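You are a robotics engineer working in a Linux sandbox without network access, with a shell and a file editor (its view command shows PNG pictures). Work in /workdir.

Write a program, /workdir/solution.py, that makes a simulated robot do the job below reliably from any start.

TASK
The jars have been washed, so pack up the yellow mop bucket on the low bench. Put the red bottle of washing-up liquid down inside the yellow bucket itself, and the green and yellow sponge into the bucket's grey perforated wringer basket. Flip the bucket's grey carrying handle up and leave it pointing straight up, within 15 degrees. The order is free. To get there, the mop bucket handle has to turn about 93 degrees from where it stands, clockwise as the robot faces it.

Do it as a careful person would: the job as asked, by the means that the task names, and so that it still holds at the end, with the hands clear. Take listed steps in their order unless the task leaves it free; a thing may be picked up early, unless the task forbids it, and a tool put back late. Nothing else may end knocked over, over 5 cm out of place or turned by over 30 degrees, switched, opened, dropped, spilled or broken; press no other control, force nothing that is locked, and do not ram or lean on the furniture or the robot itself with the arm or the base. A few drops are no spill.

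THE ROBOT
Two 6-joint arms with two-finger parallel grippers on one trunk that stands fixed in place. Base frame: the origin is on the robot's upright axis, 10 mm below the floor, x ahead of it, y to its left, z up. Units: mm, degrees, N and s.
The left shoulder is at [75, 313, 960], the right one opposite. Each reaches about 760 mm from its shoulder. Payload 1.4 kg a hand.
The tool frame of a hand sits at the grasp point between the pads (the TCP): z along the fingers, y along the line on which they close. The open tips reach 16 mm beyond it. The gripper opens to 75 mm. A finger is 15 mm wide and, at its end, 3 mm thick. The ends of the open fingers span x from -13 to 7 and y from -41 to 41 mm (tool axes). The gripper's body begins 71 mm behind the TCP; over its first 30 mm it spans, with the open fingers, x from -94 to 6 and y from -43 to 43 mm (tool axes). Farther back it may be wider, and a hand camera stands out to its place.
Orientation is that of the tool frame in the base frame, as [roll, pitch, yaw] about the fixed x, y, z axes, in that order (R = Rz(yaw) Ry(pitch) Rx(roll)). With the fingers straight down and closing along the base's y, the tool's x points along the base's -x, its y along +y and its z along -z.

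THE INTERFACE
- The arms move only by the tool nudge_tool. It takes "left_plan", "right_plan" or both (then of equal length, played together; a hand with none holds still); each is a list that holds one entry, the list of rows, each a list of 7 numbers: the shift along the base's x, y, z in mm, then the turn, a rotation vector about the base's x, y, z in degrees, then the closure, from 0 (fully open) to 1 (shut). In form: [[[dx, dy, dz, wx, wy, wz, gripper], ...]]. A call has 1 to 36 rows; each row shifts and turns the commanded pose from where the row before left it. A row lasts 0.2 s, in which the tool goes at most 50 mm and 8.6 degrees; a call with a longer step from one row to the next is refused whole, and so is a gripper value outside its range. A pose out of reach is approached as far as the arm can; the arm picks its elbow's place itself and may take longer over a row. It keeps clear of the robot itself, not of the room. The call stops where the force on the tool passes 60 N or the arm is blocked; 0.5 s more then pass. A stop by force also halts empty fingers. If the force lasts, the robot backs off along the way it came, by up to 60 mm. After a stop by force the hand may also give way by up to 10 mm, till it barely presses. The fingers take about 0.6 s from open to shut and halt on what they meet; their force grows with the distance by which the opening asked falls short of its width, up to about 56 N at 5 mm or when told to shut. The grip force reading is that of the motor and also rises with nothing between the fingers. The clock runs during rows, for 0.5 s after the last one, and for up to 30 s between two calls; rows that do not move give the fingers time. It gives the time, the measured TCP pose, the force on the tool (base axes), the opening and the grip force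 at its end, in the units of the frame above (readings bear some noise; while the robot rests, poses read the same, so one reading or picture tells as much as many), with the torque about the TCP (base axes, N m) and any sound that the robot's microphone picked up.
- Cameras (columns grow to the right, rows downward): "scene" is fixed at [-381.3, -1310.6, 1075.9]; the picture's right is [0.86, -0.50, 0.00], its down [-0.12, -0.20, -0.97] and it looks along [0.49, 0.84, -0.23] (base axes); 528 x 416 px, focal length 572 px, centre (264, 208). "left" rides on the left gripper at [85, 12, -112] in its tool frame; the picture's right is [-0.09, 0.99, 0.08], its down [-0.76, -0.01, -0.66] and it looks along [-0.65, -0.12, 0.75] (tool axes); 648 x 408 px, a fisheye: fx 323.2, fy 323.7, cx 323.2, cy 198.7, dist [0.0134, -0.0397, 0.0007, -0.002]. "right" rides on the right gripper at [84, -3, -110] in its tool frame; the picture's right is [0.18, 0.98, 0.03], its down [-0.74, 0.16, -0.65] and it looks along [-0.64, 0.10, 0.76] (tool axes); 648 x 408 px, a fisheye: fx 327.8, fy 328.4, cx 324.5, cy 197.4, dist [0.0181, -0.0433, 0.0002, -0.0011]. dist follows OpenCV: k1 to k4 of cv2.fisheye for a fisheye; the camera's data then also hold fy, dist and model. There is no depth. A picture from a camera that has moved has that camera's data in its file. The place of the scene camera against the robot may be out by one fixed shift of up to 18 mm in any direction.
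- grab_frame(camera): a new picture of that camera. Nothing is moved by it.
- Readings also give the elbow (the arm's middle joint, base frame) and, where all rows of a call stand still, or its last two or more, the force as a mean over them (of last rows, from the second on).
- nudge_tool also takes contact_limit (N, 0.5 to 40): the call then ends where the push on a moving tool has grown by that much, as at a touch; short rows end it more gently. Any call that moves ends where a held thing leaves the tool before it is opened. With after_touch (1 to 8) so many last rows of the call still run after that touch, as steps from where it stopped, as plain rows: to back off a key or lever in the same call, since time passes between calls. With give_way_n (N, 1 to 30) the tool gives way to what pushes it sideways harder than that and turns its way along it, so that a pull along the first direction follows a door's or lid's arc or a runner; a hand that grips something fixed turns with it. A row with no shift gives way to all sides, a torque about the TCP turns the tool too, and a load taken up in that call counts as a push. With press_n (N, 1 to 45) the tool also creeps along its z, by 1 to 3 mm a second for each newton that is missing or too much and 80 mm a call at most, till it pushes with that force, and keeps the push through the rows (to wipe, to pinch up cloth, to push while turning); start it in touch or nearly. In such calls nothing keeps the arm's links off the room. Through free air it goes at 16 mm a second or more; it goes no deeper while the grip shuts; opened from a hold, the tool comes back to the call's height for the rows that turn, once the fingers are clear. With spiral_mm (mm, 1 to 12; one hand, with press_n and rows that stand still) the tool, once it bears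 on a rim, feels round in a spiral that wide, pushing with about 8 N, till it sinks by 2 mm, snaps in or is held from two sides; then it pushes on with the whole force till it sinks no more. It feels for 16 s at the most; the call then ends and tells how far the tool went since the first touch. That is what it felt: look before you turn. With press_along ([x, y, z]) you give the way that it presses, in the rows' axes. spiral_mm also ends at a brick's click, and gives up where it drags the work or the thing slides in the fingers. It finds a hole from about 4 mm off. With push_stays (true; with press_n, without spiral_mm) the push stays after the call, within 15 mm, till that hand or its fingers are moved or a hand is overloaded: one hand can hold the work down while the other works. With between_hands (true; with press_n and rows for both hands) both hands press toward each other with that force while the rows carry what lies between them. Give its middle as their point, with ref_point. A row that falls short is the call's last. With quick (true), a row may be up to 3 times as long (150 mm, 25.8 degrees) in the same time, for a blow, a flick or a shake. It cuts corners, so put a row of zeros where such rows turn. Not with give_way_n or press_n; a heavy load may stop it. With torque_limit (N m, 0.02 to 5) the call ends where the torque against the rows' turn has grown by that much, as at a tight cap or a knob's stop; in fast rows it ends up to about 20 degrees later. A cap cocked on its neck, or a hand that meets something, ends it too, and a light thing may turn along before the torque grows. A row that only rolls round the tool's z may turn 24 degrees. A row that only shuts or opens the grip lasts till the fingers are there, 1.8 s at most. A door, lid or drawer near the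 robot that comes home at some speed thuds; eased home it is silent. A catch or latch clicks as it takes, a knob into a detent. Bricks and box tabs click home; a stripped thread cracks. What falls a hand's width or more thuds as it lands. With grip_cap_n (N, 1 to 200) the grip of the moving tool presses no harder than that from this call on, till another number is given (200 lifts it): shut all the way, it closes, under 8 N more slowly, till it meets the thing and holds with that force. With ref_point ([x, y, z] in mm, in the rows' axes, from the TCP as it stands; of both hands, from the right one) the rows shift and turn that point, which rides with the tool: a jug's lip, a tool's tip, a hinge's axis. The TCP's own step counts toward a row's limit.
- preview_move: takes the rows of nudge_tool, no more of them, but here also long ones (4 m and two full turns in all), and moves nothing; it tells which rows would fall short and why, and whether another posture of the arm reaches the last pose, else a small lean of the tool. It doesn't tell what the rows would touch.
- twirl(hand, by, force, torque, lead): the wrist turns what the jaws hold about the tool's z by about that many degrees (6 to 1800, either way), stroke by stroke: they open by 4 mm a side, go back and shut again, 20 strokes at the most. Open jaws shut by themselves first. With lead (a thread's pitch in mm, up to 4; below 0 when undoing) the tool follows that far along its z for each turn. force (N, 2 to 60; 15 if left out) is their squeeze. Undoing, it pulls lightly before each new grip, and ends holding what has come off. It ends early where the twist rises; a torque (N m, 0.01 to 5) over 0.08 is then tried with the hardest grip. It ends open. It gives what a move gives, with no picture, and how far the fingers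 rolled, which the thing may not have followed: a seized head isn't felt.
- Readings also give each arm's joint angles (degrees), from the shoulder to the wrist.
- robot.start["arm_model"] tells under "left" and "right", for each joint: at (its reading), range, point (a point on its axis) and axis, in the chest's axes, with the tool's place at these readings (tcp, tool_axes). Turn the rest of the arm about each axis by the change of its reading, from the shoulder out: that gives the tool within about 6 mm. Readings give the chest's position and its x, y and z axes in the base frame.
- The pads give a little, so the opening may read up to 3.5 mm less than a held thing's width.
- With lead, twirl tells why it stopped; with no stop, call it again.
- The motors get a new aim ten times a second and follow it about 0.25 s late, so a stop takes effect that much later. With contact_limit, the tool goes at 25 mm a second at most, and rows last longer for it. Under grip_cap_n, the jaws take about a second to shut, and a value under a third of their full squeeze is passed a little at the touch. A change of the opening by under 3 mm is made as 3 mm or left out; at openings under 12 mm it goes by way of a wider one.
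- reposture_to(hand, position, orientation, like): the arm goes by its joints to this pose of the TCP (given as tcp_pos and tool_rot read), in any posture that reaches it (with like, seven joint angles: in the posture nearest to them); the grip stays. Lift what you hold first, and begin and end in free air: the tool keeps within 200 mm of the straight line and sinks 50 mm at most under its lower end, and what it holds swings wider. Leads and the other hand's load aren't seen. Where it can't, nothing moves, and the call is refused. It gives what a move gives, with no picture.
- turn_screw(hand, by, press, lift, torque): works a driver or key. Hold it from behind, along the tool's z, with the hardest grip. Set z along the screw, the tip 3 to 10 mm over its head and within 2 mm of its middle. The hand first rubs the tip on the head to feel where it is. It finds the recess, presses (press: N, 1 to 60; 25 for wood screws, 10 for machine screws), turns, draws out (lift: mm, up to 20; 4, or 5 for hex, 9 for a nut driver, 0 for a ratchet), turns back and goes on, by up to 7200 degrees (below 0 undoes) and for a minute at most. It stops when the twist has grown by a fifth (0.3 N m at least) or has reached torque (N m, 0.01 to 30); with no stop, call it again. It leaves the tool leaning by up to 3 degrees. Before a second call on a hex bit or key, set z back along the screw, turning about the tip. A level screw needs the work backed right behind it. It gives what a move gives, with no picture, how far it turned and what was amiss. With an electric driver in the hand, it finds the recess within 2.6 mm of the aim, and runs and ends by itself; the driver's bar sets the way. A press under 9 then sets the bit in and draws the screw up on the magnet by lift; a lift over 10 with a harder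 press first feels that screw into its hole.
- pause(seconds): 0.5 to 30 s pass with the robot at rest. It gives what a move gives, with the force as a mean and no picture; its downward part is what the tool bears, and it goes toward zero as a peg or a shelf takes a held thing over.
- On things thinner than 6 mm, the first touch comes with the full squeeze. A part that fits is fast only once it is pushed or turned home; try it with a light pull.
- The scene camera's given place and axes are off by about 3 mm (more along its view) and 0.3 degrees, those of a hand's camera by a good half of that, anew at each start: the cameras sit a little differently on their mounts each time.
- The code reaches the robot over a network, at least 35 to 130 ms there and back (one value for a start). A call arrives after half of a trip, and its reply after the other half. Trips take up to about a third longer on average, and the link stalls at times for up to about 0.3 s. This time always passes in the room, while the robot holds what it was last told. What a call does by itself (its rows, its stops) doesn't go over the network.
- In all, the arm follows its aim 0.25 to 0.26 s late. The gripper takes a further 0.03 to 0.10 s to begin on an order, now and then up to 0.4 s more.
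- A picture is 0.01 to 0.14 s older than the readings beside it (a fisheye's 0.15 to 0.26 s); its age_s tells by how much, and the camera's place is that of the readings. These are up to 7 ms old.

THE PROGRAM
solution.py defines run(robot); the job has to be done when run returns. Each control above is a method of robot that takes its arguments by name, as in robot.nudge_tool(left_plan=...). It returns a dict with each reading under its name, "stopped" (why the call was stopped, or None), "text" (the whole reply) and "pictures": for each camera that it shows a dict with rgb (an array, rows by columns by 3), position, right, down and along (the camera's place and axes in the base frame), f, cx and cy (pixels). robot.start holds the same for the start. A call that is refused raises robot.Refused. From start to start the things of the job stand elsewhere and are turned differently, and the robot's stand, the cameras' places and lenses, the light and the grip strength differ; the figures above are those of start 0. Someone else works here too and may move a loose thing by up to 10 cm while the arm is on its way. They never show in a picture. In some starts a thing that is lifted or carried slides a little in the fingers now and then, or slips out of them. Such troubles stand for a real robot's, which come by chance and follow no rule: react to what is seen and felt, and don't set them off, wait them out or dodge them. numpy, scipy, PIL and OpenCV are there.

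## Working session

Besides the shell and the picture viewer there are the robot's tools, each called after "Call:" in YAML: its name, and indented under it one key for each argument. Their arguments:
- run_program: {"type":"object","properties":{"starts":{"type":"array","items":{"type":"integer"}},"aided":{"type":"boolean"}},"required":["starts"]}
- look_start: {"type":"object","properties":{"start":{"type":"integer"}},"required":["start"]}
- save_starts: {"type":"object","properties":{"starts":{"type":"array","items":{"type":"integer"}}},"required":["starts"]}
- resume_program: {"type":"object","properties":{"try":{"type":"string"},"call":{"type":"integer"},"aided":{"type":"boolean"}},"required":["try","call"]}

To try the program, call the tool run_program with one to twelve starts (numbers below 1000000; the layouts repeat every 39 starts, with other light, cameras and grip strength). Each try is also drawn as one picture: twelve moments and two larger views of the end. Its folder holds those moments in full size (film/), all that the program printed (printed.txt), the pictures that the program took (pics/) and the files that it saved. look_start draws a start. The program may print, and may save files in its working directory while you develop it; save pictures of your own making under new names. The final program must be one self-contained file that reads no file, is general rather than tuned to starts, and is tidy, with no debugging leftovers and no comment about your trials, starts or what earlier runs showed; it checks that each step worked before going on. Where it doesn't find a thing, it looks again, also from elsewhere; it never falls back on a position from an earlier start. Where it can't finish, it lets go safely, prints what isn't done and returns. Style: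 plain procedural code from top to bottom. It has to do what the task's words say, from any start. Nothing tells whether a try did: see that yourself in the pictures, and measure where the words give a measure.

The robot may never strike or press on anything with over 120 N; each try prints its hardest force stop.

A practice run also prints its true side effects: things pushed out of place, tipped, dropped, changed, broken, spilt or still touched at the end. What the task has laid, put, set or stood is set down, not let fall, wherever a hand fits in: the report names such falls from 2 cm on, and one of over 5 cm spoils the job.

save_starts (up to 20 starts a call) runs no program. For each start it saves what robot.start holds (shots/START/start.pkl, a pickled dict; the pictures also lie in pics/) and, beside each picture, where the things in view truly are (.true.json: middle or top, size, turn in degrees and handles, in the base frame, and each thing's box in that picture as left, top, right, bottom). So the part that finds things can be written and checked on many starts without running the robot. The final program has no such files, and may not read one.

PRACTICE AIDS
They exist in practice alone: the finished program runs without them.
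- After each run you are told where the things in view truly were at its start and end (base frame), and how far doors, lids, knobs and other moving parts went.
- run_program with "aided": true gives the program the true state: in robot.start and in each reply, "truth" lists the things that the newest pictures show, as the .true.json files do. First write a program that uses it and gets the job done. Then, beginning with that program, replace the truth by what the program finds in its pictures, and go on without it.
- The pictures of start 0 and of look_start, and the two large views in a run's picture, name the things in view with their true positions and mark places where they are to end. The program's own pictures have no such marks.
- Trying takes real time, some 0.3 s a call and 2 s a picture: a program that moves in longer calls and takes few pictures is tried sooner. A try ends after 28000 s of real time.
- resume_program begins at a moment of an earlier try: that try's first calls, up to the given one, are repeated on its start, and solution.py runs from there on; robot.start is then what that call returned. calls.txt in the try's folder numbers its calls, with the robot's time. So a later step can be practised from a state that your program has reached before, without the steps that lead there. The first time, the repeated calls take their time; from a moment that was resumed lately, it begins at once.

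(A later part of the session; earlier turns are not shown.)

Call:
run_program:
  starts: [2040,2052,2053,2054,2055,2056,2058,2059,2060,2061,2062,2063]
  aided: true

```text
start 2040: the program ran to its end; ended at 339 s after 161 calls; force stops 0; side effects: none; picture: runs/048_start2040/film.png
truly, at the start (base frame, mm): washing-up liquid middle [342.0, 364.0, 495.0], turned 151.0 degrees; sponge middle [396.0, -144.0, 399.0]; mop bucket top [479.0, 94.0, 540.0], turned 179.0 degrees; mop bucket handle middle [545.0, 186.0, 624.0], turned to 93.0 degrees (shut 93.0, open -93.0)
truly, at the end (base frame, mm): washing-up liquid middle [637.0, 67.0, 499.0], turned 79.0 degrees; sponge middle [451.0, 86.0, 556.0]; mop bucket top [455.0, 90.0, 540.0], turned 179.0 degrees; mop bucket handle middle [520.0, 91.0, 722.0], turned to 1.1 degrees (shut 93.0, open -93.0); jar lid middle [510.0, -564.0, 800.0], turned -40.0 degrees
truly, parts that move: mop bucket handle turns from 93 (shut) to -93 (open) degrees: 93 at the start, 1.1 to 93 on the way, 1.1 at the end
Done: the bucket is packed and its handle is up.

start 2052: the program ran to its end; ended at 280 s after 136 calls; force stops 0; side effects: none; picture: runs/048_start2052/film.png
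truly, at the start (base frame, mm): washing-up liquid middle [442.0, 182.0, 487.0], turned 29.0 degrees; mop bucket top [409.0, -84.0, 378.0], turned -4.0 degrees; sponge middle [355.0, -306.0, 391.0]; mop bucket top [564.0, -94.0, 531.0], turned -4.0 degrees; mop bucket handle middle [493.0, -183.0, 616.0], turned to 93.0 degrees (shut 93.0, open -93.0); jar lid middle [511.0, -600.0, 791.0], turned -115.0 degrees
truly, at the end (base frame, mm): washing-up liquid middle [411.0, -93.0, 491.0], turned 41.0 degrees; sponge middle [560.0, -96.0, 548.0]; mop bucket top [565.0, -92.0, 531.0], turned -3.0 degrees; mop bucket handle middle [500.0, -89.0, 713.0], turned to 0.4 degrees (shut 93.0, open -93.0); jar lid middle [511.0, -600.0, 791.0], turned -115.0 degrees
truly, parts that move: mop bucket handle turns from 93 (shut) to -93 (open) degrees: 93 at the start, 0.4 to 93 on the way, 0.4 at the end
Done: the bucket is packed and its handle is up.

start 2053: the program ran to its end; ended at 342 s after 143 calls; force stops 0; side effects: none; picture: runs/048_start2053/film.png
truly, at the start (base frame, mm): washing-up liquid middle [399.0, 415.0, 497.0], turned 13.0 degrees; mop bucket top [622.0, 156.0, 388.0], turned -165.0 degrees; sponge middle [508.0, -142.0, 401.0]; mop bucket top [472.0, 115.0, 541.0], turned -165.0 degrees; mop bucket handle middle [510.0, 222.0, 626.0], turned to 93.0 degrees (shut 93.0, open -93.0); mop bucket middle [535.0, 133.0, 529.0], turned -165.0 degrees
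truly, at the end (base frame, mm): washing-up liquid middle [645.0, 178.0, 501.0], turned -39.0 degrees; mop bucket top [622.0, 156.0, 388.0], turned -165.0 degrees; sponge middle [473.0, 113.0, 558.0]; mop bucket top [472.0, 115.0, 541.0], turned -165.0 degrees; mop bucket handle middle [534.0, 134.0, 723.0], turned to 0.8 degrees (shut 93.0, open -93.0); jar lid middle [616.0, -448.0, 801.0], turned -89.0 degrees
truly, parts that move: mop bucket handle turns from 93 (shut) to -93 (open) degrees: 93 at the start, 0.8 to 93 on the way, 0.8 at the end
Done: the bucket is packed and its handle is up.

start 2054: the program ran to its end; ended at 353 s after 151 calls; force stops 0; side effects: sponge was let fall 3 cm into its place; picture: runs/048_start2054/film.png
truly, at the start (base frame, mm): washing-up liquid middle [463.0, 415.0, 496.0], turned 7.0 degrees; mop bucket top [412.0, 141.0, 387.0], turned -4.0 degrees; sponge middle [513.0, -199.0, 399.0]; mop bucket top [567.0, 130.0, 540.0], turned -4.0 degrees; mop bucket handle middle [496.0, 42.0, 624.0], turned to 93.0 degrees (shut 93.0, open -93.0); mop bucket middle [502.0, 135.0, 528.0], turned -4.0 degrees
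truly, at the end (base frame, mm): washing-up liquid middle [391.0, 152.0, 500.0], turned -109.0 degrees; mop bucket top [414.0, 138.0, 387.0], turned -4.0 degrees; sponge middle [570.0, 128.0, 556.0]; mop bucket top [569.0, 127.0, 540.0], turned -4.0 degrees; mop bucket handle middle [504.0, 129.0, 722.0], turned to 1.4 degrees (shut 93.0, open -93.0); jar lid middle [584.0, -486.0, 800.0], turned -59.0 degrees
truly, parts that move: mop bucket handle turns from 93 (shut) to -93 (open) degrees: 93 at the start, 1.4 to 93 on the way, 1.4 at the end
Done: the bucket is packed and its handle is up.

start 2055: the program ran to its end; ended at 370 s after 154 calls; force stops 0; side effects: none; picture: runs/048_start2055/film.png
truly, at the start (base frame, mm): washing-up liquid middle [492.0, 355.0, 492.0], turned 129.0 degrees; mop bucket top [555.0, 97.0, 383.0], turned -99.0 degrees; sponge middle [569.0, -263.0, 396.0]; mop bucket top [530.0, -56.0, 536.0], turned -99.0 degrees; mop bucket handle middle [449.0, 23.0, 620.0], turned to 93.0 degrees (shut 93.0, open -93.0); jar lid middle [554.0, -521.0, 796.0], turned -52.0 degrees
truly, at the end (base frame, mm): washing-up liquid middle [555.0, 101.0, 496.0], turned 35.0 degrees; sponge middle [523.0, -59.0, 553.0]; mop bucket top [530.0, -56.0, 536.0], turned -99.0 degrees; mop bucket handle middle [540.0, 8.0, 718.0], turned to 0.6 degrees (shut 93.0, open -93.0); jar lid middle [554.0, -521.0, 796.0], turned -52.0 degrees
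truly, parts that move: mop bucket handle turns from 93 (shut) to -93 (open) degrees: 93 at the start, 0.6 to 93 on the way, 0.6 at the end
Done: the bucket is packed and its handle is up.

start 2056: the program ran to its end; ended at 328 s after 148 calls; force stops 0; side effects: none; picture: runs/048_start2056/film.png
truly, at the start (base frame, mm): washing-up liquid middle [512.0, 354.0, 501.0], turned -42.0 degrees; sponge middle [494.0, -224.0, 405.0]; mop bucket top [556.0, -17.0, 545.0], turned -88.0 degrees; mop bucket handle middle [461.0, 43.0, 629.0], turned to 93.0 degrees (shut 93.0, open -93.0)
truly, at the end (base frame, mm): washing-up liquid middle [568.0, 154.0, 505.0], turned -128.0 degrees; sponge middle [574.0, -17.0, 562.0]; mop bucket top [580.0, -12.0, 545.0], turned -84.0 degrees; mop bucket handle middle [572.0, 52.0, 727.0], turned to 1.0 degrees (shut 93.0, open -93.0); jar lid middle [624.0, -562.0, 805.0], turned -56.0 degrees
truly, parts that move: mop bucket handle turns from 93 (shut) to -93 (open) degrees: 93 at the start, 1 to 93 on the way, 1 at the end
Done: the bucket is packed and its handle is up.

start 2058: the program ran to its end; ended at 454 s after 189 calls; force stops 0; side effects: none; picture: runs/048_start2058/film.png
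truly, at the start (base frame, mm): washing-up liquid middle [459.0, 301.0, 488.0], turned -36.0 degrees; mop bucket top [648.0, 21.0, 379.0], turned -151.0 degrees; sponge middle [387.0, -304.0, 392.0]; mop bucket top [512.0, -55.0, 532.0], turned -151.0 degrees; mop bucket handle middle [524.0, 58.0, 617.0], turned to 93.0 degrees (shut 93.0, open -93.0)
truly, at the end (base frame, mm): washing-up liquid middle [630.0, 39.0, 492.0], turned -87.0 degrees; sponge middle [501.0, -43.0, 549.0]; mop bucket top [502.0, -49.0, 532.0], turned -153.0 degrees; mop bucket handle middle [560.0, -21.0, 714.0], turned to -1.5 degrees (shut 93.0, open -93.0); jar lid middle [527.0, -585.0, 792.0], turned -131.0 degrees
truly, parts that move: mop bucket handle turns from 93 (shut) to -93 (open) degrees: 93 at the start, -1.5 to 93 on the way, -1.5 at the end
Done: the bucket is packed and its handle is up.

start 2059: the program ran to its end; ended at 435 s after 194 calls; force stops 0; side effects: none; picture: runs/048_start2059/film.png
truly, at the start (base frame, mm): washing-up liquid middle [431.0, 313.0, 503.0], turned -49.0 degrees; mop bucket top [457.0, 84.0, 395.0], turned 9.0 degrees; sponge middle [461.0, -145.0, 407.0]; mop bucket top [610.0, 108.0, 548.0], turned 9.0 degrees; mop bucket handle middle [561.0, 7.0, 632.0], turned to 93.0 degrees (shut 93.0, open -93.0)
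truly, at the end (base frame, mm): washing-up liquid middle [467.0, 64.0, 507.0], turned -41.0 degrees; sponge middle [596.0, 93.0, 564.0]; mop bucket top [601.0, 93.0, 548.0], turned 9.0 degrees; mop bucket handle middle [537.0, 82.0, 730.0], turned to 0.4 degrees (shut 93.0, open -93.0); jar lid middle [577.0, -506.0, 808.0], turned -141.0 degrees
truly, parts that move: mop bucket handle turns from 93 (shut) to -93 (open) degrees: 93 at the start, 0.4 to 93 on the way, 0.4 at the end
Done: the bucket is packed and its handle is up.

start 2060: the program ran to its end; ended at 294 s after 138 calls; force stops 0; side effects: sponge was let fall 3 cm into its place; picture: runs/048_start2060/film.png
truly, at the start (base frame, mm): washing-up liquid middle [611.0, 265.0, 500.0], turned 139.0 degrees; sponge middle [385.0, -214.0, 404.0]; mop bucket top [644.0, 37.0, 545.0], turned -8.0 degrees; mop bucket handle middle [568.0, -46.0, 629.0], turned to 93.0 degrees (shut 93.0, open -93.0); jar lid middle [466.0, -570.0, 805.0], turned -104.0 degrees
truly, at the end (base frame, mm): washing-up liquid middle [483.0, 52.0, 504.0], turned 140.0 degrees; sponge middle [650.0, 34.0, 561.0]; mop bucket top [647.0, 36.0, 545.0], turned -6.0 degrees; mop bucket handle middle [582.0, 41.0, 727.0], turned to 1.7 degrees (shut 93.0, open -93.0); jar lid middle [466.0, -570.0, 805.0], turned -104.0 degrees
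truly, parts that move: mop bucket handle turns from 93 (shut) to -93 (open) degrees: 93 at the start, 1.7 to 93 on the way, 1.7 at the end
Done: the bucket is packed and its handle is up.

start 2061: the program ran to its end; ended at 621 s after 241 calls; force stops 0; side effects: none; picture: runs/048_start2061/film.png
truly, at the start (base frame, mm): washing-up liquid middle [442.0, 402.0, 501.0], turned 98.0 degrees; sponge middle [456.0, -275.0, 405.0]; mop bucket top [616.0, 29.0, 546.0], turned -86.0 degrees; mop bucket handle middle [519.0, 87.0, 630.0], turned to 93.0 degrees (shut 93.0, open -93.0)
truly, at the end (base frame, mm): washing-up liquid middle [605.0, 194.0, 505.0], turned 19.0 degrees; sponge middle [607.0, 23.0, 562.0]; mop bucket top [604.0, 29.0, 546.0], turned -94.0 degrees; mop bucket handle middle [609.0, 94.0, 728.0], turned to 0.1 degrees (shut 93.0, open -93.0); jar lid middle [507.0, -556.0, 806.0], turned -48.0 degrees
truly, parts that move: mop bucket handle turns from 93 (shut) to -93 (open) degrees: 93 at the start, 0.1 to 93 on the way, 0.1 at the end
Mishap: the sponge is no longer where it was
Done: the bucket is packed and its handle is up.

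start 2062: the program ran to its end; ended at 585 s after 270 calls; force stops 0; side effects: none; picture: runs/048_start2062/film.png
truly, at the start (base frame, mm): washing-up liquid middle [365.0, 397.0, 502.0], turned -98.0 degrees; mop bucket top [530.0, -11.0, 394.0], turned 74.0 degrees; sponge middle [472.0, -170.0, 406.0]; mop bucket top [571.0, 138.0, 547.0], turned 74.0 degrees; mop bucket handle middle [643.0, 51.0, 631.0], turned to 93.0 degrees (shut 93.0, open -93.0)
truly, at the end (base frame, mm): washing-up liquid middle [501.0, -9.0, 506.0], turned -79.0 degrees; mop bucket top [509.0, 6.0, 394.0], turned 61.0 degrees; sponge middle [577.0, 145.0, 563.0]; mop bucket top [584.0, 141.0, 547.0], turned 61.0 degrees; mop bucket handle middle [557.0, 82.0, 729.0], turned to 2.8 degrees (shut 93.0, open -93.0); jar lid middle [499.0, -451.0, 807.0], turned -83.0 degrees
truly, parts that move: mop bucket handle turns from 93 (shut) to -93 (open) degrees: 93 at the start, 2.8 to 93 on the way, 2.8 at the end
Done: the bucket is packed and its handle is up.

start 2063: the program ran to its end; ended at 292 s after 138 calls; force stops 0; side effects: sponge was let fall 3 cm into its place; picture: runs/048_start2063/film.png
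truly, at the start (base frame, mm): washing-up liquid middle [478.0, 335.0, 499.0], turned -55.0 degrees; mop bucket top [554.0, -18.0, 391.0], turned 89.0 degrees; sponge middle [447.0, -293.0, 403.0]; mop bucket top [556.0, 137.0, 544.0], turned 89.0 degrees; mop bucket handle middle [648.0, 71.0, 628.0], turned to 93.0 degrees (shut 93.0, open -93.0)
truly, at the end (base frame, mm): washing-up liquid middle [529.0, -23.0, 503.0], turned -1.0 degrees; sponge middle [558.0, 143.0, 560.0]; mop bucket top [556.0, 137.0, 544.0], turned 89.0 degrees; mop bucket handle middle [556.0, 72.0, 726.0], turned to 0.7 degrees (shut 93.0, open -93.0); jar lid middle [587.0, -606.0, 804.0], turned -131.0 degrees
truly, parts that move: mop bucket handle turns from 93 (shut) to -93 (open) degrees: 93 at the start, 0.7 to 93 on the way, 0.7 at the end
Done: the bucket is packed and its handle is up.
```

```bash
cd /workdir && ls && wc src/*.py && diff -r src src_v7 && echo same
```

```text
A.pkl
D.pkl
D2.pkl
D3.pkl
cache_bottle.pkl
cache_sponge.pkl
common.py
dev.py
dev_drop.py
dev_lift.py
dev_resume.py
devlib.py
e1.py
e10.py
e2.py
e3.py
e4.py
e5.py
e6.py
e7.py
e8.py
e9.py
ed.py
f1.py
f2.py
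f3.py
f4.py
f5.py
f6.py
f7.py
g60.py
g61.py
kin.py
lg.sh
lib.py
mk.sh
mont.py
pics
runs
shots
show.py
solution.py
sp.sh
src
src_v1
src_v2
src_v3
src_v4
src_v5
src_v6
src_v7
start0
summ.py
t1.py
t10.py
t11.py
t12.py
t13.py
t14.py
t15.py
t2.py
t20.py
t21.py
t22.py
t23.py
t24.py
t25.py
t26.py
t27.py
t28.py
t29.py
t3.py
t30.py
t31.py
t32.py
t33.py
t34.py
t35.py
t36.py
t37.py
t38.py
t39.py
t4.py
t40.py
t41.py
t42.py
t43.py
t44.py
t45.py
t46.py
t47.py
t48.py
t5.py
t50.py
t51.py
t52.py
t53.py
t54.py
t55.py
t56.py
t57.py
t58.py
t59.py
t6.py
t61.py
t62.py
t63.py
t64.py
t7.py
t8.py
t9.py
v
vis0.py
x_move.py
x_plan.py
  141   983  6319 src/a_head.py
  121   720  5618 src/b_cam.py
  167  1161  9520 src/c_bucket.py
  108   871  5889 src/e_room.py
  203  1682 12572 src/f_things.py
  199  1257  9788 src/g_move.py
  243  2090 13719 src/h_plan.py
  425  2448 18391 src/i_steps.py
 1607 11212 81816 total
same
```

```bash
cd /workdir && cat src/i_steps.py
```

```text
# ---------------------------------------------------------------- the steps of the job

def inspect(robot, w, hand, target, distance):
    """Parks the other arm and looks down on a point with this one."""
    other = next(name for name in SIDE if name != hand)
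    if not np.allclose(w[other]['goal'], PARK[other]):
        travel(robot, w, other, PARK[other])
    travel(robot, w, hand, plan_view(w, hand, target, distance))
    set_grip(robot, w, hand, OPEN)
    view = look(robot, w, hand)
    w['touching'] = False
    return view


def calibrate(robot, w, hand):
    """Views of the bucket with the wrist turned either way, which tell the joints' errors apart."""
    views = []
    for roll, distance in ((-80, 480), (80, 400)):
        travel(robot, w, hand, plan_view(w, hand, w['state'][:3] + 200 * UP, distance, roll))
        views.append(look(robot, w, hand))
    return views


def survey(robot, w, views):
    """Looks over the bench with each hand, for the jar, the loose things and how the handle stands."""
    close_views = []
    for hand, name in (('left', 'bottle'), ('right', 'sponge')):
        views.append(inspect(robot, w, hand, beside_bucket(w, 280 * SIDE[hand]), 680))
        w['jar'] = spot_jar(w, views)
        close_views += calibrate(robot, w, hand)
        w[name] = spot_thing(w, views[-1], name)
    angle, clarity = spot_handle(w, close_views)
    if abs(angle) < 70 and clarity > 5:
        w['handle'] = angle
    return True


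def bucket_stays(robot, w, hand):
    before = bucket_pose(w['state'])
    for camera in (hand, 'scene'):
        look(robot, w, camera)
    return np.linalg.norm(carry(bucket_pose(w['state']) - before, vec([-120, 120], 0, 0)), axis=1).max() < 15


def check_bucket(robot, w, hand):
    if not bucket_stays(robot, w, hand):
        raise RuntimeError('the bucket has moved')


def find_bucket(robot, w, views):
    """Finds the bucket in the views, or else in new ones from high up on either side."""
    for azimuth in (-35, 0, -60, 30):
        if search_bucket(w, views):
            return True
        for hand, side in SIDE.items():
            follow(robot, w, hand, [np.array([azimuth * side, 0, 85, 75, 90, 0])], 150)
        views[:] = [grab(robot, w, camera) for camera in ('scene', *SIDE)]
    return search_bucket(w, views)


def beside_bucket(w, left, ahead=0):
    away = unit(w['state'][:3] * [1, 1, 0])
    return w['state'][:3] + left * np.cross(UP, away) + ahead * away


def find_thing(robot, w, name):
    """Looks for a thing on the bench, where it last was and then all round the bucket. Gives the hand to take it."""
    side = 1 if name == 'bottle' else -1
    for left, ahead in ((None, None), (280, 0), (0, -200), (-280, 0), (200, 220), (-200, 220), (420, -150)):
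        if left is not None:
            spot = beside_bucket(w, side * left, ahead)
            seen = spot_thing(w, inspect(robot, w, nearest_hand(spot), spot, 660), name)
            seen = spot_thing(w, look(robot, w, 'scene'), name) if seen is None else seen
        else:
            seen = w[name]
        for _ in range(3):
            if seen is None:
                break
            w[name], spot = seen, seen[:3, 3] + (name == 'bottle') * 60 * UP
            hand = nearest_hand(spot)
            seen = spot_thing(w, inspect(robot, w, hand, spot, 290), name)
            if seen is not None and np.linalg.norm((seen - w[name])[:3, 3]) < 40:
                w[name] = seen
                return hand
    raise RuntimeError(f'the {name} is not to be seen on the bench')


def haul(robot, w, hand, T, stroke):
    """Moves the tool from a pose by a stroke against a load, making up for the arm's give."""
    slide(robot, w, hand, shift(stroke) @ T, 35)
    slide(robot, w, hand, shift(stroke + np.clip(-lag(w, hand) @ unit(stroke), 0, 45) * unit(stroke)) @ T, 35)


def push(robot, w, hand, spot, stroke):
    """Sets the shut fingertips down at a spot beside the bucket, moves them by a stroke and lifts them."""
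    cost, way_in, way_out = plan_push(w, hand, spot, stroke)
    if cost > 75:
        raise RuntimeError('there is no room for a push')
    set_grip(robot, w, hand, 0)
    travel(robot, w, hand, reachable(w, hand, way_in[-1]))
    check_bucket(robot, w, hand)
    w['touching'] = True
    for stage in (5, 3, 1):
        move_in(robot, w, hand, way_in[stage])
    slide(robot, w, hand, way_in[0], 35)
    haul(robot, w, hand, way_in[0], stroke)
    follow(robot, w, hand, reachable(w, hand, way_out), 50)


def draw_sponge_near(robot, w, hand, fault):
    """Wipes a far-off sponge toward the arm, the way that leaves the most room to take it. Tells if it did."""
    if span(hand, w['sponge'][:3, 3]) < 440:
        return False
    options = []
    for aside in (0, -35, 35):
        heading = bearing(hand, w['sponge'][:3, 3]) + aside
        stroke = -55 * vec(cos(heading), sin(heading), 0)
        cost, way = plan_wipe(w, hand, stroke)
        faults = plan_grasp(dict(w, sponge=shift(stroke) @ w['sponge']), hand, 'sponge')[1:]
        options.append((sum(faults) + abs(aside) / 70 + lack(75, cost), way))
    least, (above, near, *wipe) = min(options, key=lambda entry: entry[0])
    if least > fault - 1:
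        return False
    travel(robot, w, hand, reachable(w, hand, above))
    move_in(robot, w, hand, near)
    for T in wipe:
        slide(robot, w, hand, T, 35)
    return True


def drag(robot, w, hand, stroke):
    """Pinches the bucket's rim and draws it along, raised a little on that side so that it does not tip."""
    cost, T = plan_drag(w, hand, stroke)
    if cost > 90:
        raise RuntimeError('there is no room to move the bucket')
    travel(robot, w, hand, reachable(w, hand, shift(70 * UP) @ T))
    check_bucket(robot, w, hand)
    w['touching'] = True
    for height in (40, 0):
        move_in(robot, w, hand, shift(height * UP) @ T)
    try:
        set_grip(robot, w, hand, 0)
        slide(robot, w, hand, shift(8 * UP) @ T, 35, 3.5)
        haul(robot, w, hand, shift(8 * UP) @ T, stroke)
        slide(robot, w, hand, shift(stroke) @ T, 35, 0.0)
    finally:
        relax(robot, w, hand, 0.0)
        set_grip(robot, w, hand, OPEN)
    slide(robot, w, hand, shift(70 * UP) @ tool_pose(w, hand))


def slide_bucket(robot, w, stroke):
    """Drags the bucket by its rim or pushes it low on its wall, whichever there is more room for."""
    bucket = bucket_pose(w['state'])
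    way, push_stroke = unit(stroke) @ bucket[:3, :3], stroke + 15 * unit(stroke)
    spot = carry(bucket, [120 * UP - way / np.hypot(way[0] / 168, way[1] / 124) - 18 * way])[0]
    drags = [(plan_drag(w, hand, stroke)[0] + 40 * ('bottle' in w['carrier']), hand, True) for hand in SIDE]
    pushes = [(plan_push(w, hand, spot, push_stroke)[0] + 5, hand, False) for hand in SIDE]
    _, hand, by_rim = min(drags + pushes)
    inspect(robot, w, hand, w['state'][:3] + 200 * UP, 420)
    if np.linalg.norm(w['state'][:3] - bucket[:3, 3]) > 20:
        raise RuntimeError('the bucket has moved')
    if by_rim:
        drag(robot, w, hand, stroke)
    else:
        push(robot, w, hand, spot + w['state'][:3] - bucket[:3, 3], push_stroke)
    w['state'][:3] += stroke
    w['cov'][:4, :4] += np.diag([12.0, 12, 0, 5]) ** 2
    bucket_stays(robot, w, hand)
    inspect(robot, w, hand, w['state'][:3] + 200 * UP, 420)


def draw_bucket_near(robot, w, hand, name, fault):
    """Draws the bucket lengthwise toward the arm, if that makes the room which the arm lacks. Tells if it did."""
    lengthwise, best = bucket_pose(w['state'])[:3, 0], (min(fault - 1.5, 9), 0)
    way = np.sign((ARM_BASE[hand] - w['state'][:3]) @ lengthwise) * lengthwise
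    for distance in np.unique(np.minimum([30, 50, 70, 90, 115], MOST_DRAWN - (w['state'][:3] - w['home']) @ way)):
        if 12 < distance < 30 * best[0]:
            nearer = dict(w, state=w['state'] + np.r_[distance * way, np.zeros(25)])
            best = min(best, (sum(plan_grasp(nearer, hand, name)[1:]) + distance / 30, distance))
    if best[1]:
        slide_bucket(robot, w, best[1] * way)
    return best[1] > 0


def push_bucket_back(robot, w):
    """Pushes the bucket back if it has been drawn or nudged from its place. Tells if it is there."""
    if np.linalg.norm(w['home'] - w['state'][:3]) > 25:
        slide_bucket(robot, w, (w['home'] - w['state'][:3]) * [1, 1, 0])
    return np.linalg.norm(w['home'] - w['state'][:3]) <= 30


def take_hold(robot, w, hand, name, grasp):
    """Slides the open fingers round a thing and grips it."""
    slide(robot, w, hand, grasp, 60)
    if settle(robot, w, hand):
        set_grip(robot, w, hand, 0 if name == 'bottle' else 22 + 29 * abs(w[name][2, 2]))
    if not holds(w, hand):
        set_grip(robot, w, hand, OPEN)
        slide(robot, w, hand, grasp @ BACK)
        raise RuntimeError(f'the fingers did not get round the {name}')


def pick_up(robot, w, hand, name, grasp):
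    """Takes a last look from close by, grips the thing, lifts it a little and weighs it."""
    travel(robot, w, hand, reachable(w, hand, grasp @ BACK))
    for _ in range(2):
        moved = refit_thing(w, look(robot, w, hand), name)
        if moved is None:
            raise RuntimeError(f'the {name} is no longer where it was')
        grasp, w[name] = shift(moved) @ np.array([grasp, w[name]])
        slide(robot, w, hand, grasp @ BACK, 60)
        settle(robot, w, hand)
    take_hold(robot, w, hand, name, grasp)
    w['held'], w['holding'] = inv(tool_pose(w, hand)) @ w[name], (hand, name)
    slide(robot, w, hand, shift(40 * UP) @ grasp, 70, 8.0 * (name == 'bottle'))
    settle(robot, w, hand)
    if check_hold(w) > 10:
        raise RuntimeError(f'the {name} has slid down in the fingers')


def stand_up(robot, w, hand):
    """Hoists the fallen bottle by its cap, looks how it hangs, and stands it where its middle lay."""
    cost, way, hanging = plan_hoist(w, hand)
    if cost > 60:
        raise RuntimeError('the bottle lies out of reach')
    travel(robot, w, hand, reachable(w, hand, way[0] @ BACK))
    take_hold(robot, w, hand, 'bottle', way[0])
    w['held'], w['holding'] = inv(way[-1]) @ hanging, (hand, 'bottle')
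    w['bottle'] = shift(w['bottle'][:3, 3] + 87 * UP) @ turn(atan2(hanging[1, 0], hanging[0, 0]) * UP)
    follow(robot, w, hand, reachable(w, hand, way[1:]), 50, 6.0)
    settle(robot, w, hand)
    check_hold(w)
    w['held'] = spot_swivel(w, look(robot, w, hand))
    put_back(robot, w, hand, 'bottle')


def set_down(robot, w, hand, name, T):
    """Lowers the held thing onto what is under T, lets that take its weight, and opens the fingers."""
    slide(robot, w, hand, shift(-4 * UP) @ T, 35)
    for _ in range(1 + (name == 'bottle')):
        relax(robot, w, hand, 0.0)
    w['holding'], w[name] = None, tool_pose(w, hand) @ w['held']
    set_grip(robot, w, hand, RELEASE[name])


def put_back(robot, w, hand, name):
    T = w[name] @ inv(w['held'])
    if np.linalg.norm((T - tool_pose(w, hand))[:3, 3]) > 50:
        travel(robot, w, hand, reachable(w, hand, shift(40 * UP) @ T))
    set_down(robot, w, hand, name, T)
    set_grip(robot, w, hand, OPEN)
    slide(robot, w, hand, T @ BACK)


def leave_in(robot, w, hand, name, way):
    """Sets the held thing down and draws the fingers out along a way. A sponge that comes along, wedged between
    them, is squared by a new grip and set down again."""
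    for go in range(3):
        set_down(robot, w, hand, name, shift(4 * go * UP) @ way[0])
        w[name] = None
        relax(robot, w, hand)
        out, views = shift((way - way[0])[:, :3, 3]) @ tool_pose(w, hand), []
        for T in out[1:3]:
            slide(robot, w, hand, T, 60)
            views.append(look(robot, w, hand))
        if name == 'bottle' or go == 2 or not sponge_comes_along(*views):
            break
        slide(robot, w, hand, way[1], 60)
        set_grip(robot, w, hand, 51)
    follow(robot, w, hand, reachable(w, hand, way[3:6]), 70)


def put_in(robot, w, hand, name):
    """Carries the held thing over the bucket, lowers it in stages with a check after each, and lets go."""
    for _ in range(3):
        way, fault = plan_place(w, hand, name)
        if fault > 13:
            raise RuntimeError(f'the place for the {name} is out of reach')
        travel(robot, w, hand, reachable(w, hand, bucket_pose(w['state']) @ way[-1]))
        if bucket_stays(robot, w, hand):
            break
    settle(robot, w, hand)
    w['touching'] = True
    for stage in (5, 3, 1):
        way = shift(check_hold(w) * UP) @ way
        move_in(robot, w, hand, bucket_pose(w['state']) @ way[stage])
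        check_bucket(robot, w, hand)
    leave_in(robot, w, hand, name, bucket_pose(w['state']) @ way)


def rise(robot, w, hand):
    """Lifts a hand that is over the bucket straight out of it, with what it holds."""
    T = tool_pose(w, hand)
    x, y, z = (inv(bucket_pose(w['state'])) @ T)[:3, 3]
    clear = {None: 335, 'sponge': 385, 'bottle': 505}[w['holding'] and w['holding'][1]]
    if ellipse_gap(x, y, *RIM[:2]) < 0 and z < clear:
        slide(robot, w, hand, shift((clear - z) * UP) @ T, 70)


def is_packed(robot, w, name):
    """Looks in its place for a thing that was carried, from above and then past the basket from either side."""
    if name not in w['carrier']:
        return False
    for aside, distance in ((0, 420), (-200, 520), (200, 520)):
        spot = carry(bucket_pose(w['state']), vec([BASKET_X if name == 'sponge' else -105], aside, 185))[0]
        hand = nearest_hand(spot) if aside else w['carrier'][name]
        if shows_packed(w, inspect(robot, w, hand, spot, distance), name):
            return True
    del w['carrier'][name]
    return False


def pack(robot, w, name):
    """One go at getting a thing to its place, or at bringing it or the bucket within reach. Tells if it is in."""
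    if is_packed(robot, w, name):
        return True
    hand = find_thing(robot, w, name)
    if name == 'bottle' and tilt_of(w[name][:3, 2]) > 45:
        stand_up(robot, w, hand)
        return False
    grasp, pick_fault, place_fault = plan_grasp(w, hand, name)
    fault = pick_fault + place_fault
    if name == 'sponge' and fault > 1 and draw_sponge_near(robot, w, hand, fault):
        return False
    if pick_fault > 10:
        raise RuntimeError(f'the {name} is out of reach')
    if place_fault > 2 and draw_bucket_near(robot, w, hand, name, fault):
        return False
    if place_fault > 11:
        raise RuntimeError(f'the place for the {name} is out of reach')
    pick_up(robot, w, hand, name, grasp)
    w['carrier'][name] = hand
    put_in(robot, w, hand, name)
    return is_packed(robot, w, name)


def swing_handle(robot, w):
    """One stroke of the shut fingers that wedges under the handle and swings it upright. Gives the hand used."""
    (_, p), hand = min(((plan_handle(w, hand), hand) for hand in SIDE), key=lambda entry: entry[0][0])

    def touching(angles, off):
        T, _, out = handle_stroke(w, hand, p[None], np.array(angles, float))
        return shift(off * out[:, 0]) @ T[:, 0]

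    face = np.sign(w['handle'])
    start = np.clip(w['handle'] + 10 * face, -HANDLE_DOWN, HANDLE_DOWN)
    inspect(robot, w, hand, w['state'][:3] + 250 * UP, 400)
    set_grip(robot, w, hand, 0)
    travel(robot, w, hand, reachable(w, hand, shift(40 * UP) @ touching([start], 35)[0]))
    check_bucket(robot, w, hand)
    w['touching'] = True
    move_in(robot, w, hand, touching([start], 25)[0])
    follow(robot, w, hand, reachable(w, hand, touching(np.linspace(start, 0, 16), -8)), 35)
    follow(robot, w, hand, reachable(w, hand, np.r_[touching([10 * face], -8), touching([15 * face], 45)]), 60)
    w['handle'] = 0.0
    return hand


def raise_handle(robot, w):
    """Swings the handle up, and tells if it is then seen to stand upright."""
    hand = swing_handle(robot, w) if abs(w['handle']) > 7 else nearest_hand(w['state'][:3])
    views = [inspect(robot, w, hand, w['state'][:3] + 330 * UP, 420), look(robot, w, 'scene')]
    w['handle'] = spot_handle(w, views)[0]
    return abs(w['handle']) <= 7


def free_hands(robot, w):
    """After a mishap: lifts the hands out of the bucket, and puts what is still held back where it came from."""
    if w['holding']:
        with suppress(RuntimeError):
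            check_hold(w)
    look(robot, w, 'scene')
    for hand in SIDE:
        rise(robot, w, hand)
    if w['holding']:
        put_back(robot, w, *w['holding'])


def park(robot, w):
    for hand in SIDE:
        travel(robot, w, hand, PARK[hand])
    return True


def attempt(robot, w, step, *arguments):
    """Repeats a step till it tells that it is done, unless the same thing keeps going wrong."""
    mishaps = []
    for _ in range(14):
        try:
            free_hands(robot, w)
            if step(robot, w, *arguments):
                return True
        except (RuntimeError, robot.Refused) as mishap:
            print(f'Mishap: {mishap}')
            mishaps.append(str(mishap))
            if mishaps.count(str(mishap)) == 5:
                break
    return False


def run(robot):
    w = {'read': dict(robot.start), 'mount': {}, 'state': np.r_[500, 0, 385, np.zeros(25)], 'cov': first_covariance(),
         'handle': HANDLE_DOWN, 'jar': None, 'bottle': None, 'sponge': None, 'held': pose(), 'holding': None,
         'carrier': {}, 'touching': False, 'left': {'grip': 0.0}, 'right': {'grip': 0.0}}
    views = [make_view(w, camera, picture) for camera, picture in robot.start['pictures'].items()]
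    for hand in SIDE:
        reset_arm(robot, w, hand)
    if not find_bucket(robot, w, views):
        print('Nothing is done: the mop bucket is not to be seen.')
        return
    w['home'] = w['state'][:3].copy()
    attempt(robot, w, survey, views)
    basket_is_far = bucket_pose(w['state'])[:2, 0] @ unit(w['state'][:2]) > 0.2
    done = {}
    for name in ('sponge', 'bottle') if basket_is_far else ('bottle', 'sponge'):
        done[f'putting the {name} in'] = attempt(robot, w, pack, name)
        attempt(robot, w, push_bucket_back)
    done['raising the handle'] = attempt(robot, w, raise_handle)
    done['pushing the bucket back to its place'] = attempt(robot, w, push_bucket_back)
    done['taking the hands away'] = attempt(robot, w, park)
    undone = [step for step in done if not done[step]]
    print(f'Not done: {", ".join(undone)}.' if undone else 'Done: the bucket is packed and its handle is up.')
```

```bash
cd /workdir && cat src/*.py > solution.py && python -c "import solution; print('ok')" && grep -n "truth\|open(\|pickle\|imwrite\|\.save" solution.py | head; wc solution.py
```

```text
ok
 1607 11212 81816 solution.py
```

Call:
run_program:
  starts: [3900,3901,3902,3903,3904,3905,3906,3907,3908,3909,3910,3911]

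```text
start 3900: the program ran to its end; ended at 646 s after 257 calls; force stops 0; side effects: none; picture: runs/049_start3900/film.png
truly, at the start (base frame, mm): washing-up liquid middle [571.0, 323.0, 505.0], turned 63.0 degrees; mop bucket top [722.0, 27.0, 397.0], turned 164.0 degrees; sponge middle [573.0, -179.0, 409.0]; mop bucket top [573.0, 71.0, 550.0], turned 164.0 degrees; mop bucket handle middle [661.0, 142.0, 634.0], turned to 93.0 degrees (shut 93.0, open -93.0)
truly, at the end (base frame, mm): washing-up liquid middle [724.0, 30.0, 509.0], turned 69.0 degrees; sponge middle [554.0, 104.0, 566.0]; mop bucket top [551.0, 101.0, 550.0], turned 157.0 degrees; mop bucket handle middle [610.0, 75.0, 731.0], turned to -0.1 degrees (shut 93.0, open -93.0); jar lid middle [512.0, -636.0, 810.0], turned -102.0 degrees
truly, parts that move: mop bucket handle turns from 93 (shut) to -93 (open) degrees: 93 at the start, -0.1 to 93 on the way, -0.1 at the end
Done: the bucket is packed and its handle is up.

start 3901: the program ran to its end; ended at 426 s after 179 calls; force stops 0; side effects: none; picture: runs/049_start3901/film.png
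truly, at the start (base frame, mm): washing-up liquid middle [491.0, 268.0, 489.0], turned -114.0 degrees; mop bucket top [663.0, 34.0, 381.0], turned -178.0 degrees; sponge middle [371.0, -186.0, 393.0]; mop bucket top [508.0, 29.0, 534.0], turned -178.0 degrees; mop bucket handle middle [570.0, 124.0, 618.0], turned to 93.0 degrees (shut 93.0, open -93.0)
truly, at the end (base frame, mm): washing-up liquid middle [680.0, 52.0, 493.0], turned -56.0 degrees; sponge middle [511.0, 14.0, 550.0]; mop bucket top [511.0, 20.0, 534.0], turned -176.0 degrees; mop bucket handle middle [575.0, 23.0, 715.0], turned to -0.7 degrees (shut 93.0, open -93.0); jar lid middle [532.0, -499.0, 794.0], turned -104.0 degrees
truly, parts that move: mop bucket handle turns from 93 (shut) to -93 (open) degrees: 93 at the start, -0.7 to 93 on the way, -0.7 at the end
Done: the bucket is packed and its handle is up.

start 3902: the program ran to its end; ended at 423 s after 196 calls; force stops 0; side effects: none; picture: runs/049_start3902/film.png
truly, at the start (base frame, mm): washing-up liquid middle [579.0, 343.0, 493.0], turned -93.0 degrees; sponge middle [392.0, -195.0, 397.0]; mop bucket top [621.0, 111.0, 537.0], turned 0.0 degrees; mop bucket handle middle [557.0, 18.0, 622.0], turned to 93.0 degrees (shut 93.0, open -93.0)
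truly, at the end (base frame, mm): washing-up liquid middle [464.0, 102.0, 497.0], turned -87.0 degrees; sponge middle [624.0, 107.0, 554.0]; mop bucket top [623.0, 105.0, 537.0], turned 0.0 degrees; mop bucket handle middle [558.0, 103.0, 719.0], turned to 0.8 degrees (shut 93.0, open -93.0); jar lid middle [475.0, -542.0, 797.0], turned -88.0 degrees
truly, parts that move: mop bucket handle turns from 93 (shut) to -93 (open) degrees: 93 at the start, 0.8 to 93 on the way, 0.8 at the end
Done: the bucket is packed and its handle is up.

start 3903: the program ran to its end; ended at 340 s after 133 calls; force stops 0; side effects: none; picture: runs/049_start3903/film.png
truly, at the start (base frame, mm): washing-up liquid middle [523.0, 327.0, 494.0], turned -39.0 degrees; sponge middle [491.0, -197.0, 398.0]; mop bucket top [458.0, 68.0, 538.0], turned -165.0 degrees; mop bucket handle middle [497.0, 175.0, 623.0], turned to 93.0 degrees (shut 93.0, open -93.0)
truly, at the end (base frame, mm): washing-up liquid middle [611.0, 136.0, 498.0], turned -37.0 degrees; sponge middle [460.0, 63.0, 555.0]; mop bucket top [458.0, 68.0, 538.0], turned -165.0 degrees; mop bucket handle middle [520.0, 88.0, 720.0], turned to 1.9 degrees (shut 93.0, open -93.0); jar lid middle [469.0, -541.0, 798.0], turned -83.0 degrees
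truly, parts that move: mop bucket handle turns from 93 (shut) to -93 (open) degrees: 93 at the start, 1.9 to 93 on the way, 1.9 at the end
Done: the bucket is packed and its handle is up.

start 3904: the program ran to its end; ended at 501 s after 222 calls; force stops 0; side effects: none; picture: runs/049_start3904/film.png
truly, at the start (base frame, mm): washing-up liquid middle [400.0, 406.0, 492.0], turned 160.0 degrees; mop bucket top [616.0, 29.0, 383.0], turned 170.0 degrees; sponge middle [395.0, -232.0, 396.0]; mop bucket top [464.0, 56.0, 536.0], turned 170.0 degrees; mop bucket handle middle [543.0, 136.0, 621.0], turned to 93.0 degrees (shut 93.0, open -93.0)
truly, at the end (base frame, mm): washing-up liquid middle [609.0, 21.0, 496.0], turned 88.0 degrees; sponge middle [454.0, 73.0, 553.0]; mop bucket top [447.0, 72.0, 536.0], turned 158.0 degrees; mop bucket handle middle [507.0, 46.0, 718.0], turned to -0.6 degrees (shut 93.0, open -93.0); jar lid middle [586.0, -521.0, 796.0], turned -37.0 degrees
truly, parts that move: mop bucket handle turns from 93 (shut) to -93 (open) degrees: 93 at the start, -0.6 to 93 on the way, -0.6 at the end
Done: the bucket is packed and its handle is up.

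start 3905: the program ran to its end; ended at 499 s after 193 calls; force stops 0; side effects: sponge was let fall 3 cm into its place; picture: runs/049_start3905/film.png
truly, at the start (base frame, mm): washing-up liquid middle [543.0, 451.0, 492.0], turned -91.0 degrees; mop bucket top [662.0, 254.0, 384.0], turned -178.0 degrees; sponge middle [495.0, -161.0, 396.0]; mop bucket top [507.0, 248.0, 537.0], turned -178.0 degrees; mop bucket handle middle [568.0, 343.0, 621.0], turned to 93.0 degrees (shut 93.0, open -93.0)
truly, at the end (base frame, mm): washing-up liquid middle [698.0, 262.0, 496.0], turned -69.0 degrees; mop bucket top [667.0, 258.0, 384.0], turned -179.0 degrees; sponge middle [515.0, 255.0, 553.0]; mop bucket top [512.0, 254.0, 537.0], turned -179.0 degrees; mop bucket handle middle [577.0, 257.0, 719.0], turned to 0.9 degrees (shut 93.0, open -93.0); jar lid middle [587.0, -513.0, 797.0], turned -65.0 degrees
truly, parts that move: mop bucket handle turns from 93 (shut) to -93 (open) degrees: 93 at the start, 0.9 to 93 on the way, 0.9 at the end
Done: the bucket is packed and its handle is up.

start 3906: the program ran to its end; ended at 484 s after 184 calls; force stops 0; side effects: sponge was let fall 3 cm into its place; picture: runs/049_start3906/film.png
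truly, at the start (base frame, mm): washing-up liquid middle [538.0, 409.0, 497.0], turned 159.0 degrees; mop bucket top [422.0, 199.0, 388.0], turned 2.0 degrees; sponge middle [461.0, -54.0, 401.0]; mop bucket top [577.0, 203.0, 541.0], turned 2.0 degrees; mop bucket handle middle [515.0, 109.0, 626.0], turned to 93.0 degrees (shut 93.0, open -93.0)
truly, at the end (base frame, mm): washing-up liquid middle [395.0, 204.0, 501.0], turned 78.0 degrees; sponge middle [577.0, 206.0, 558.0]; mop bucket top [572.0, 202.0, 541.0], turned 3.0 degrees; mop bucket handle middle [507.0, 197.0, 723.0], turned to 0.9 degrees (shut 93.0, open -93.0)
truly, parts that move: mop bucket handle turns from 93 (shut) to -93 (open) degrees: 93 at the start, 0.9 to 93 on the way, 0.9 at the end
Done: the bucket is packed and its handle is up.

start 3907: the program ran to its end; ended at 289 s after 134 calls; force stops 0; side effects: none; picture: runs/049_start3907/film.png
truly, at the start (base frame, mm): washing-up liquid middle [324.0, 405.0, 494.0], turned 86.0 degrees; sponge middle [423.0, -121.0, 398.0]; mop bucket top [553.0, 159.0, 539.0], turned 23.0 degrees; mop bucket handle middle [530.0, 48.0, 623.0], turned to 93.0 degrees (shut 93.0, open -93.0)
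truly, at the end (base frame, mm): washing-up liquid middle [414.0, 91.0, 498.0], turned -119.0 degrees; sponge middle [555.0, 160.0, 555.0]; mop bucket top [553.0, 158.0, 539.0], turned 23.0 degrees; mop bucket handle middle [494.0, 132.0, 720.0], turned to 0.8 degrees (shut 93.0, open -93.0); jar lid middle [527.0, -487.0, 799.0], turned -52.0 degrees
truly, parts that move: mop bucket handle turns from 93 (shut) to -93 (open) degrees: 93 at the start, 0.8 to 93 on the way, 0.8 at the end
Done: the bucket is packed and its handle is up.

start 3908: the program ran to its end; ended at 304 s after 121 calls; force stops 0; side effects: none; picture: runs/049_start3908/film.png
truly, at the start (base frame, mm): washing-up liquid middle [466.0, 292.0, 488.0], turned -34.0 degrees; mop bucket top [411.0, -10.0, 379.0], turned -7.0 degrees; sponge middle [534.0, -306.0, 391.0]; mop bucket top [565.0, -30.0, 532.0], turned -7.0 degrees; mop bucket handle middle [489.0, -114.0, 616.0], turned to 93.0 degrees (shut 93.0, open -93.0)
truly, at the end (base frame, mm): washing-up liquid middle [392.0, 4.0, 492.0], turned -103.0 degrees; mop bucket top [411.0, -10.0, 379.0], turned -7.0 degrees; sponge middle [534.0, -306.0, 391.0]; mop bucket top [565.0, -30.0, 532.0], turned -7.0 degrees; mop bucket handle middle [501.0, -22.0, 714.0], turned to -0.2 degrees (shut 93.0, open -93.0); jar lid middle [456.0, -607.0, 792.0], turned -90.0 degrees
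truly, parts that move: mop bucket handle turns from 93 (shut) to -93 (open) degrees: 93 at the start, -0.2 to 93 on the way, -0.2 at the end
Mishap: the sponge is no longer where it was
Mishap: the sponge is no longer where it was
Mishap: the sponge is no longer where it was
Mishap: the sponge is no longer where it was
Mishap: the sponge is no longer where it was
Not done: putting the sponge in.

start 3909: the program ran to its end; ended at 431 s after 194 calls; force stops 0; side effects: none; picture: runs/049_start3909/film.png
truly, at the start (base frame, mm): washing-up liquid middle [468.0, 341.0, 490.0], turned -23.0 degrees; mop bucket top [442.0, 52.0, 381.0], turned 6.0 degrees; sponge middle [528.0, -305.0, 394.0]; mop bucket top [597.0, 67.0, 534.0], turned 6.0 degrees; mop bucket handle middle [542.0, -31.0, 619.0], turned to 93.0 degrees (shut 93.0, open -93.0); mop bucket middle [532.0, 61.0, 522.0], turned 6.0 degrees
truly, at the end (base frame, mm): washing-up liquid middle [418.0, 55.0, 494.0], turned -88.0 degrees; mop bucket top [434.0, 47.0, 381.0], turned 7.0 degrees; sponge middle [583.0, 77.0, 552.0]; mop bucket handle middle [523.0, 58.0, 716.0], turned to -0.1 degrees (shut 93.0, open -93.0); jar lid middle [553.0, -616.0, 794.0], turned -123.0 degrees
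truly, parts that move: mop bucket handle turns from 93 (shut) to -93 (open) degrees: 93 at the start, -0.1 to 93 on the way, -0.1 at the end
Done: the bucket is packed and its handle is up.

start 3910: the program ran to its end; ended at 472 s after 155 calls; force stops 0; side effects: none; picture: runs/049_start3910/film.png
truly, at the start (base frame, mm): washing-up liquid middle [534.0, 383.0, 496.0], turned 71.0 degrees; mop bucket top [640.0, 171.0, 388.0], turned -169.0 degrees; sponge middle [612.0, -180.0, 400.0]; mop bucket top [487.0, 141.0, 541.0], turned -169.0 degrees; mop bucket handle middle [533.0, 245.0, 625.0], turned to 93.0 degrees (shut 93.0, open -93.0)
truly, at the end (base frame, mm): washing-up liquid middle [659.0, 187.0, 500.0], turned 114.0 degrees; mop bucket top [640.0, 171.0, 388.0], turned -169.0 degrees; sponge middle [454.0, -209.0, 400.0]; mop bucket top [487.0, 141.0, 541.0], turned -169.0 degrees; mop bucket handle middle [551.0, 154.0, 723.0], turned to 0.0 degrees (shut 93.0, open -93.0); jar lid middle [557.0, -482.0, 801.0], turned -105.0 degrees
truly, parts that move: mop bucket handle turns from 93 (shut) to -93 (open) degrees: 93 at the start, 0 to 93 on the way, 0 at the end
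Mishap: the sponge is no longer where it was
Mishap: the sponge is no longer where it was
Mishap: the sponge is no longer where it was
Mishap: the sponge is no longer where it was
Mishap: the sponge is no longer where it was
Not done: putting the sponge in.

start 3911: the program ran to its end; ended at 463 s after 187 calls; force stops 0; side effects: none; picture: runs/049_start3911/film.png
truly, at the start (base frame, mm): washing-up liquid middle [46.0, 557.0, 487.0], turned -70.0 degrees; mop bucket top [418.0, 464.0, 378.0], turned -123.0 degrees; sponge middle [585.0, 127.0, 390.0]; mop bucket top [334.0, 334.0, 531.0], turned -123.0 degrees; mop bucket handle middle [291.0, 438.0, 615.0], turned to 93.0 degrees (shut 93.0, open -93.0)
truly, at the end (base frame, mm): washing-up liquid middle [414.0, 498.0, 491.0], turned -175.0 degrees; mop bucket top [420.0, 464.0, 378.0], turned -122.0 degrees; sponge middle [332.0, 334.0, 547.0]; mop bucket top [337.0, 333.0, 531.0], turned -122.0 degrees; mop bucket handle middle [370.0, 389.0, 713.0], turned to 1.1 degrees (shut 93.0, open -93.0)
truly, parts that move: mop bucket handle turns from 93 (shut) to -93 (open) degrees: 93 at the start, 1.1 to 93 on the way, 1.1 at the end
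Mishap: stopped in row 1 (left hand): the held thing left the tool; the commanded pose is now the measured one
Done: the bucket is packed and its handle is up.
```

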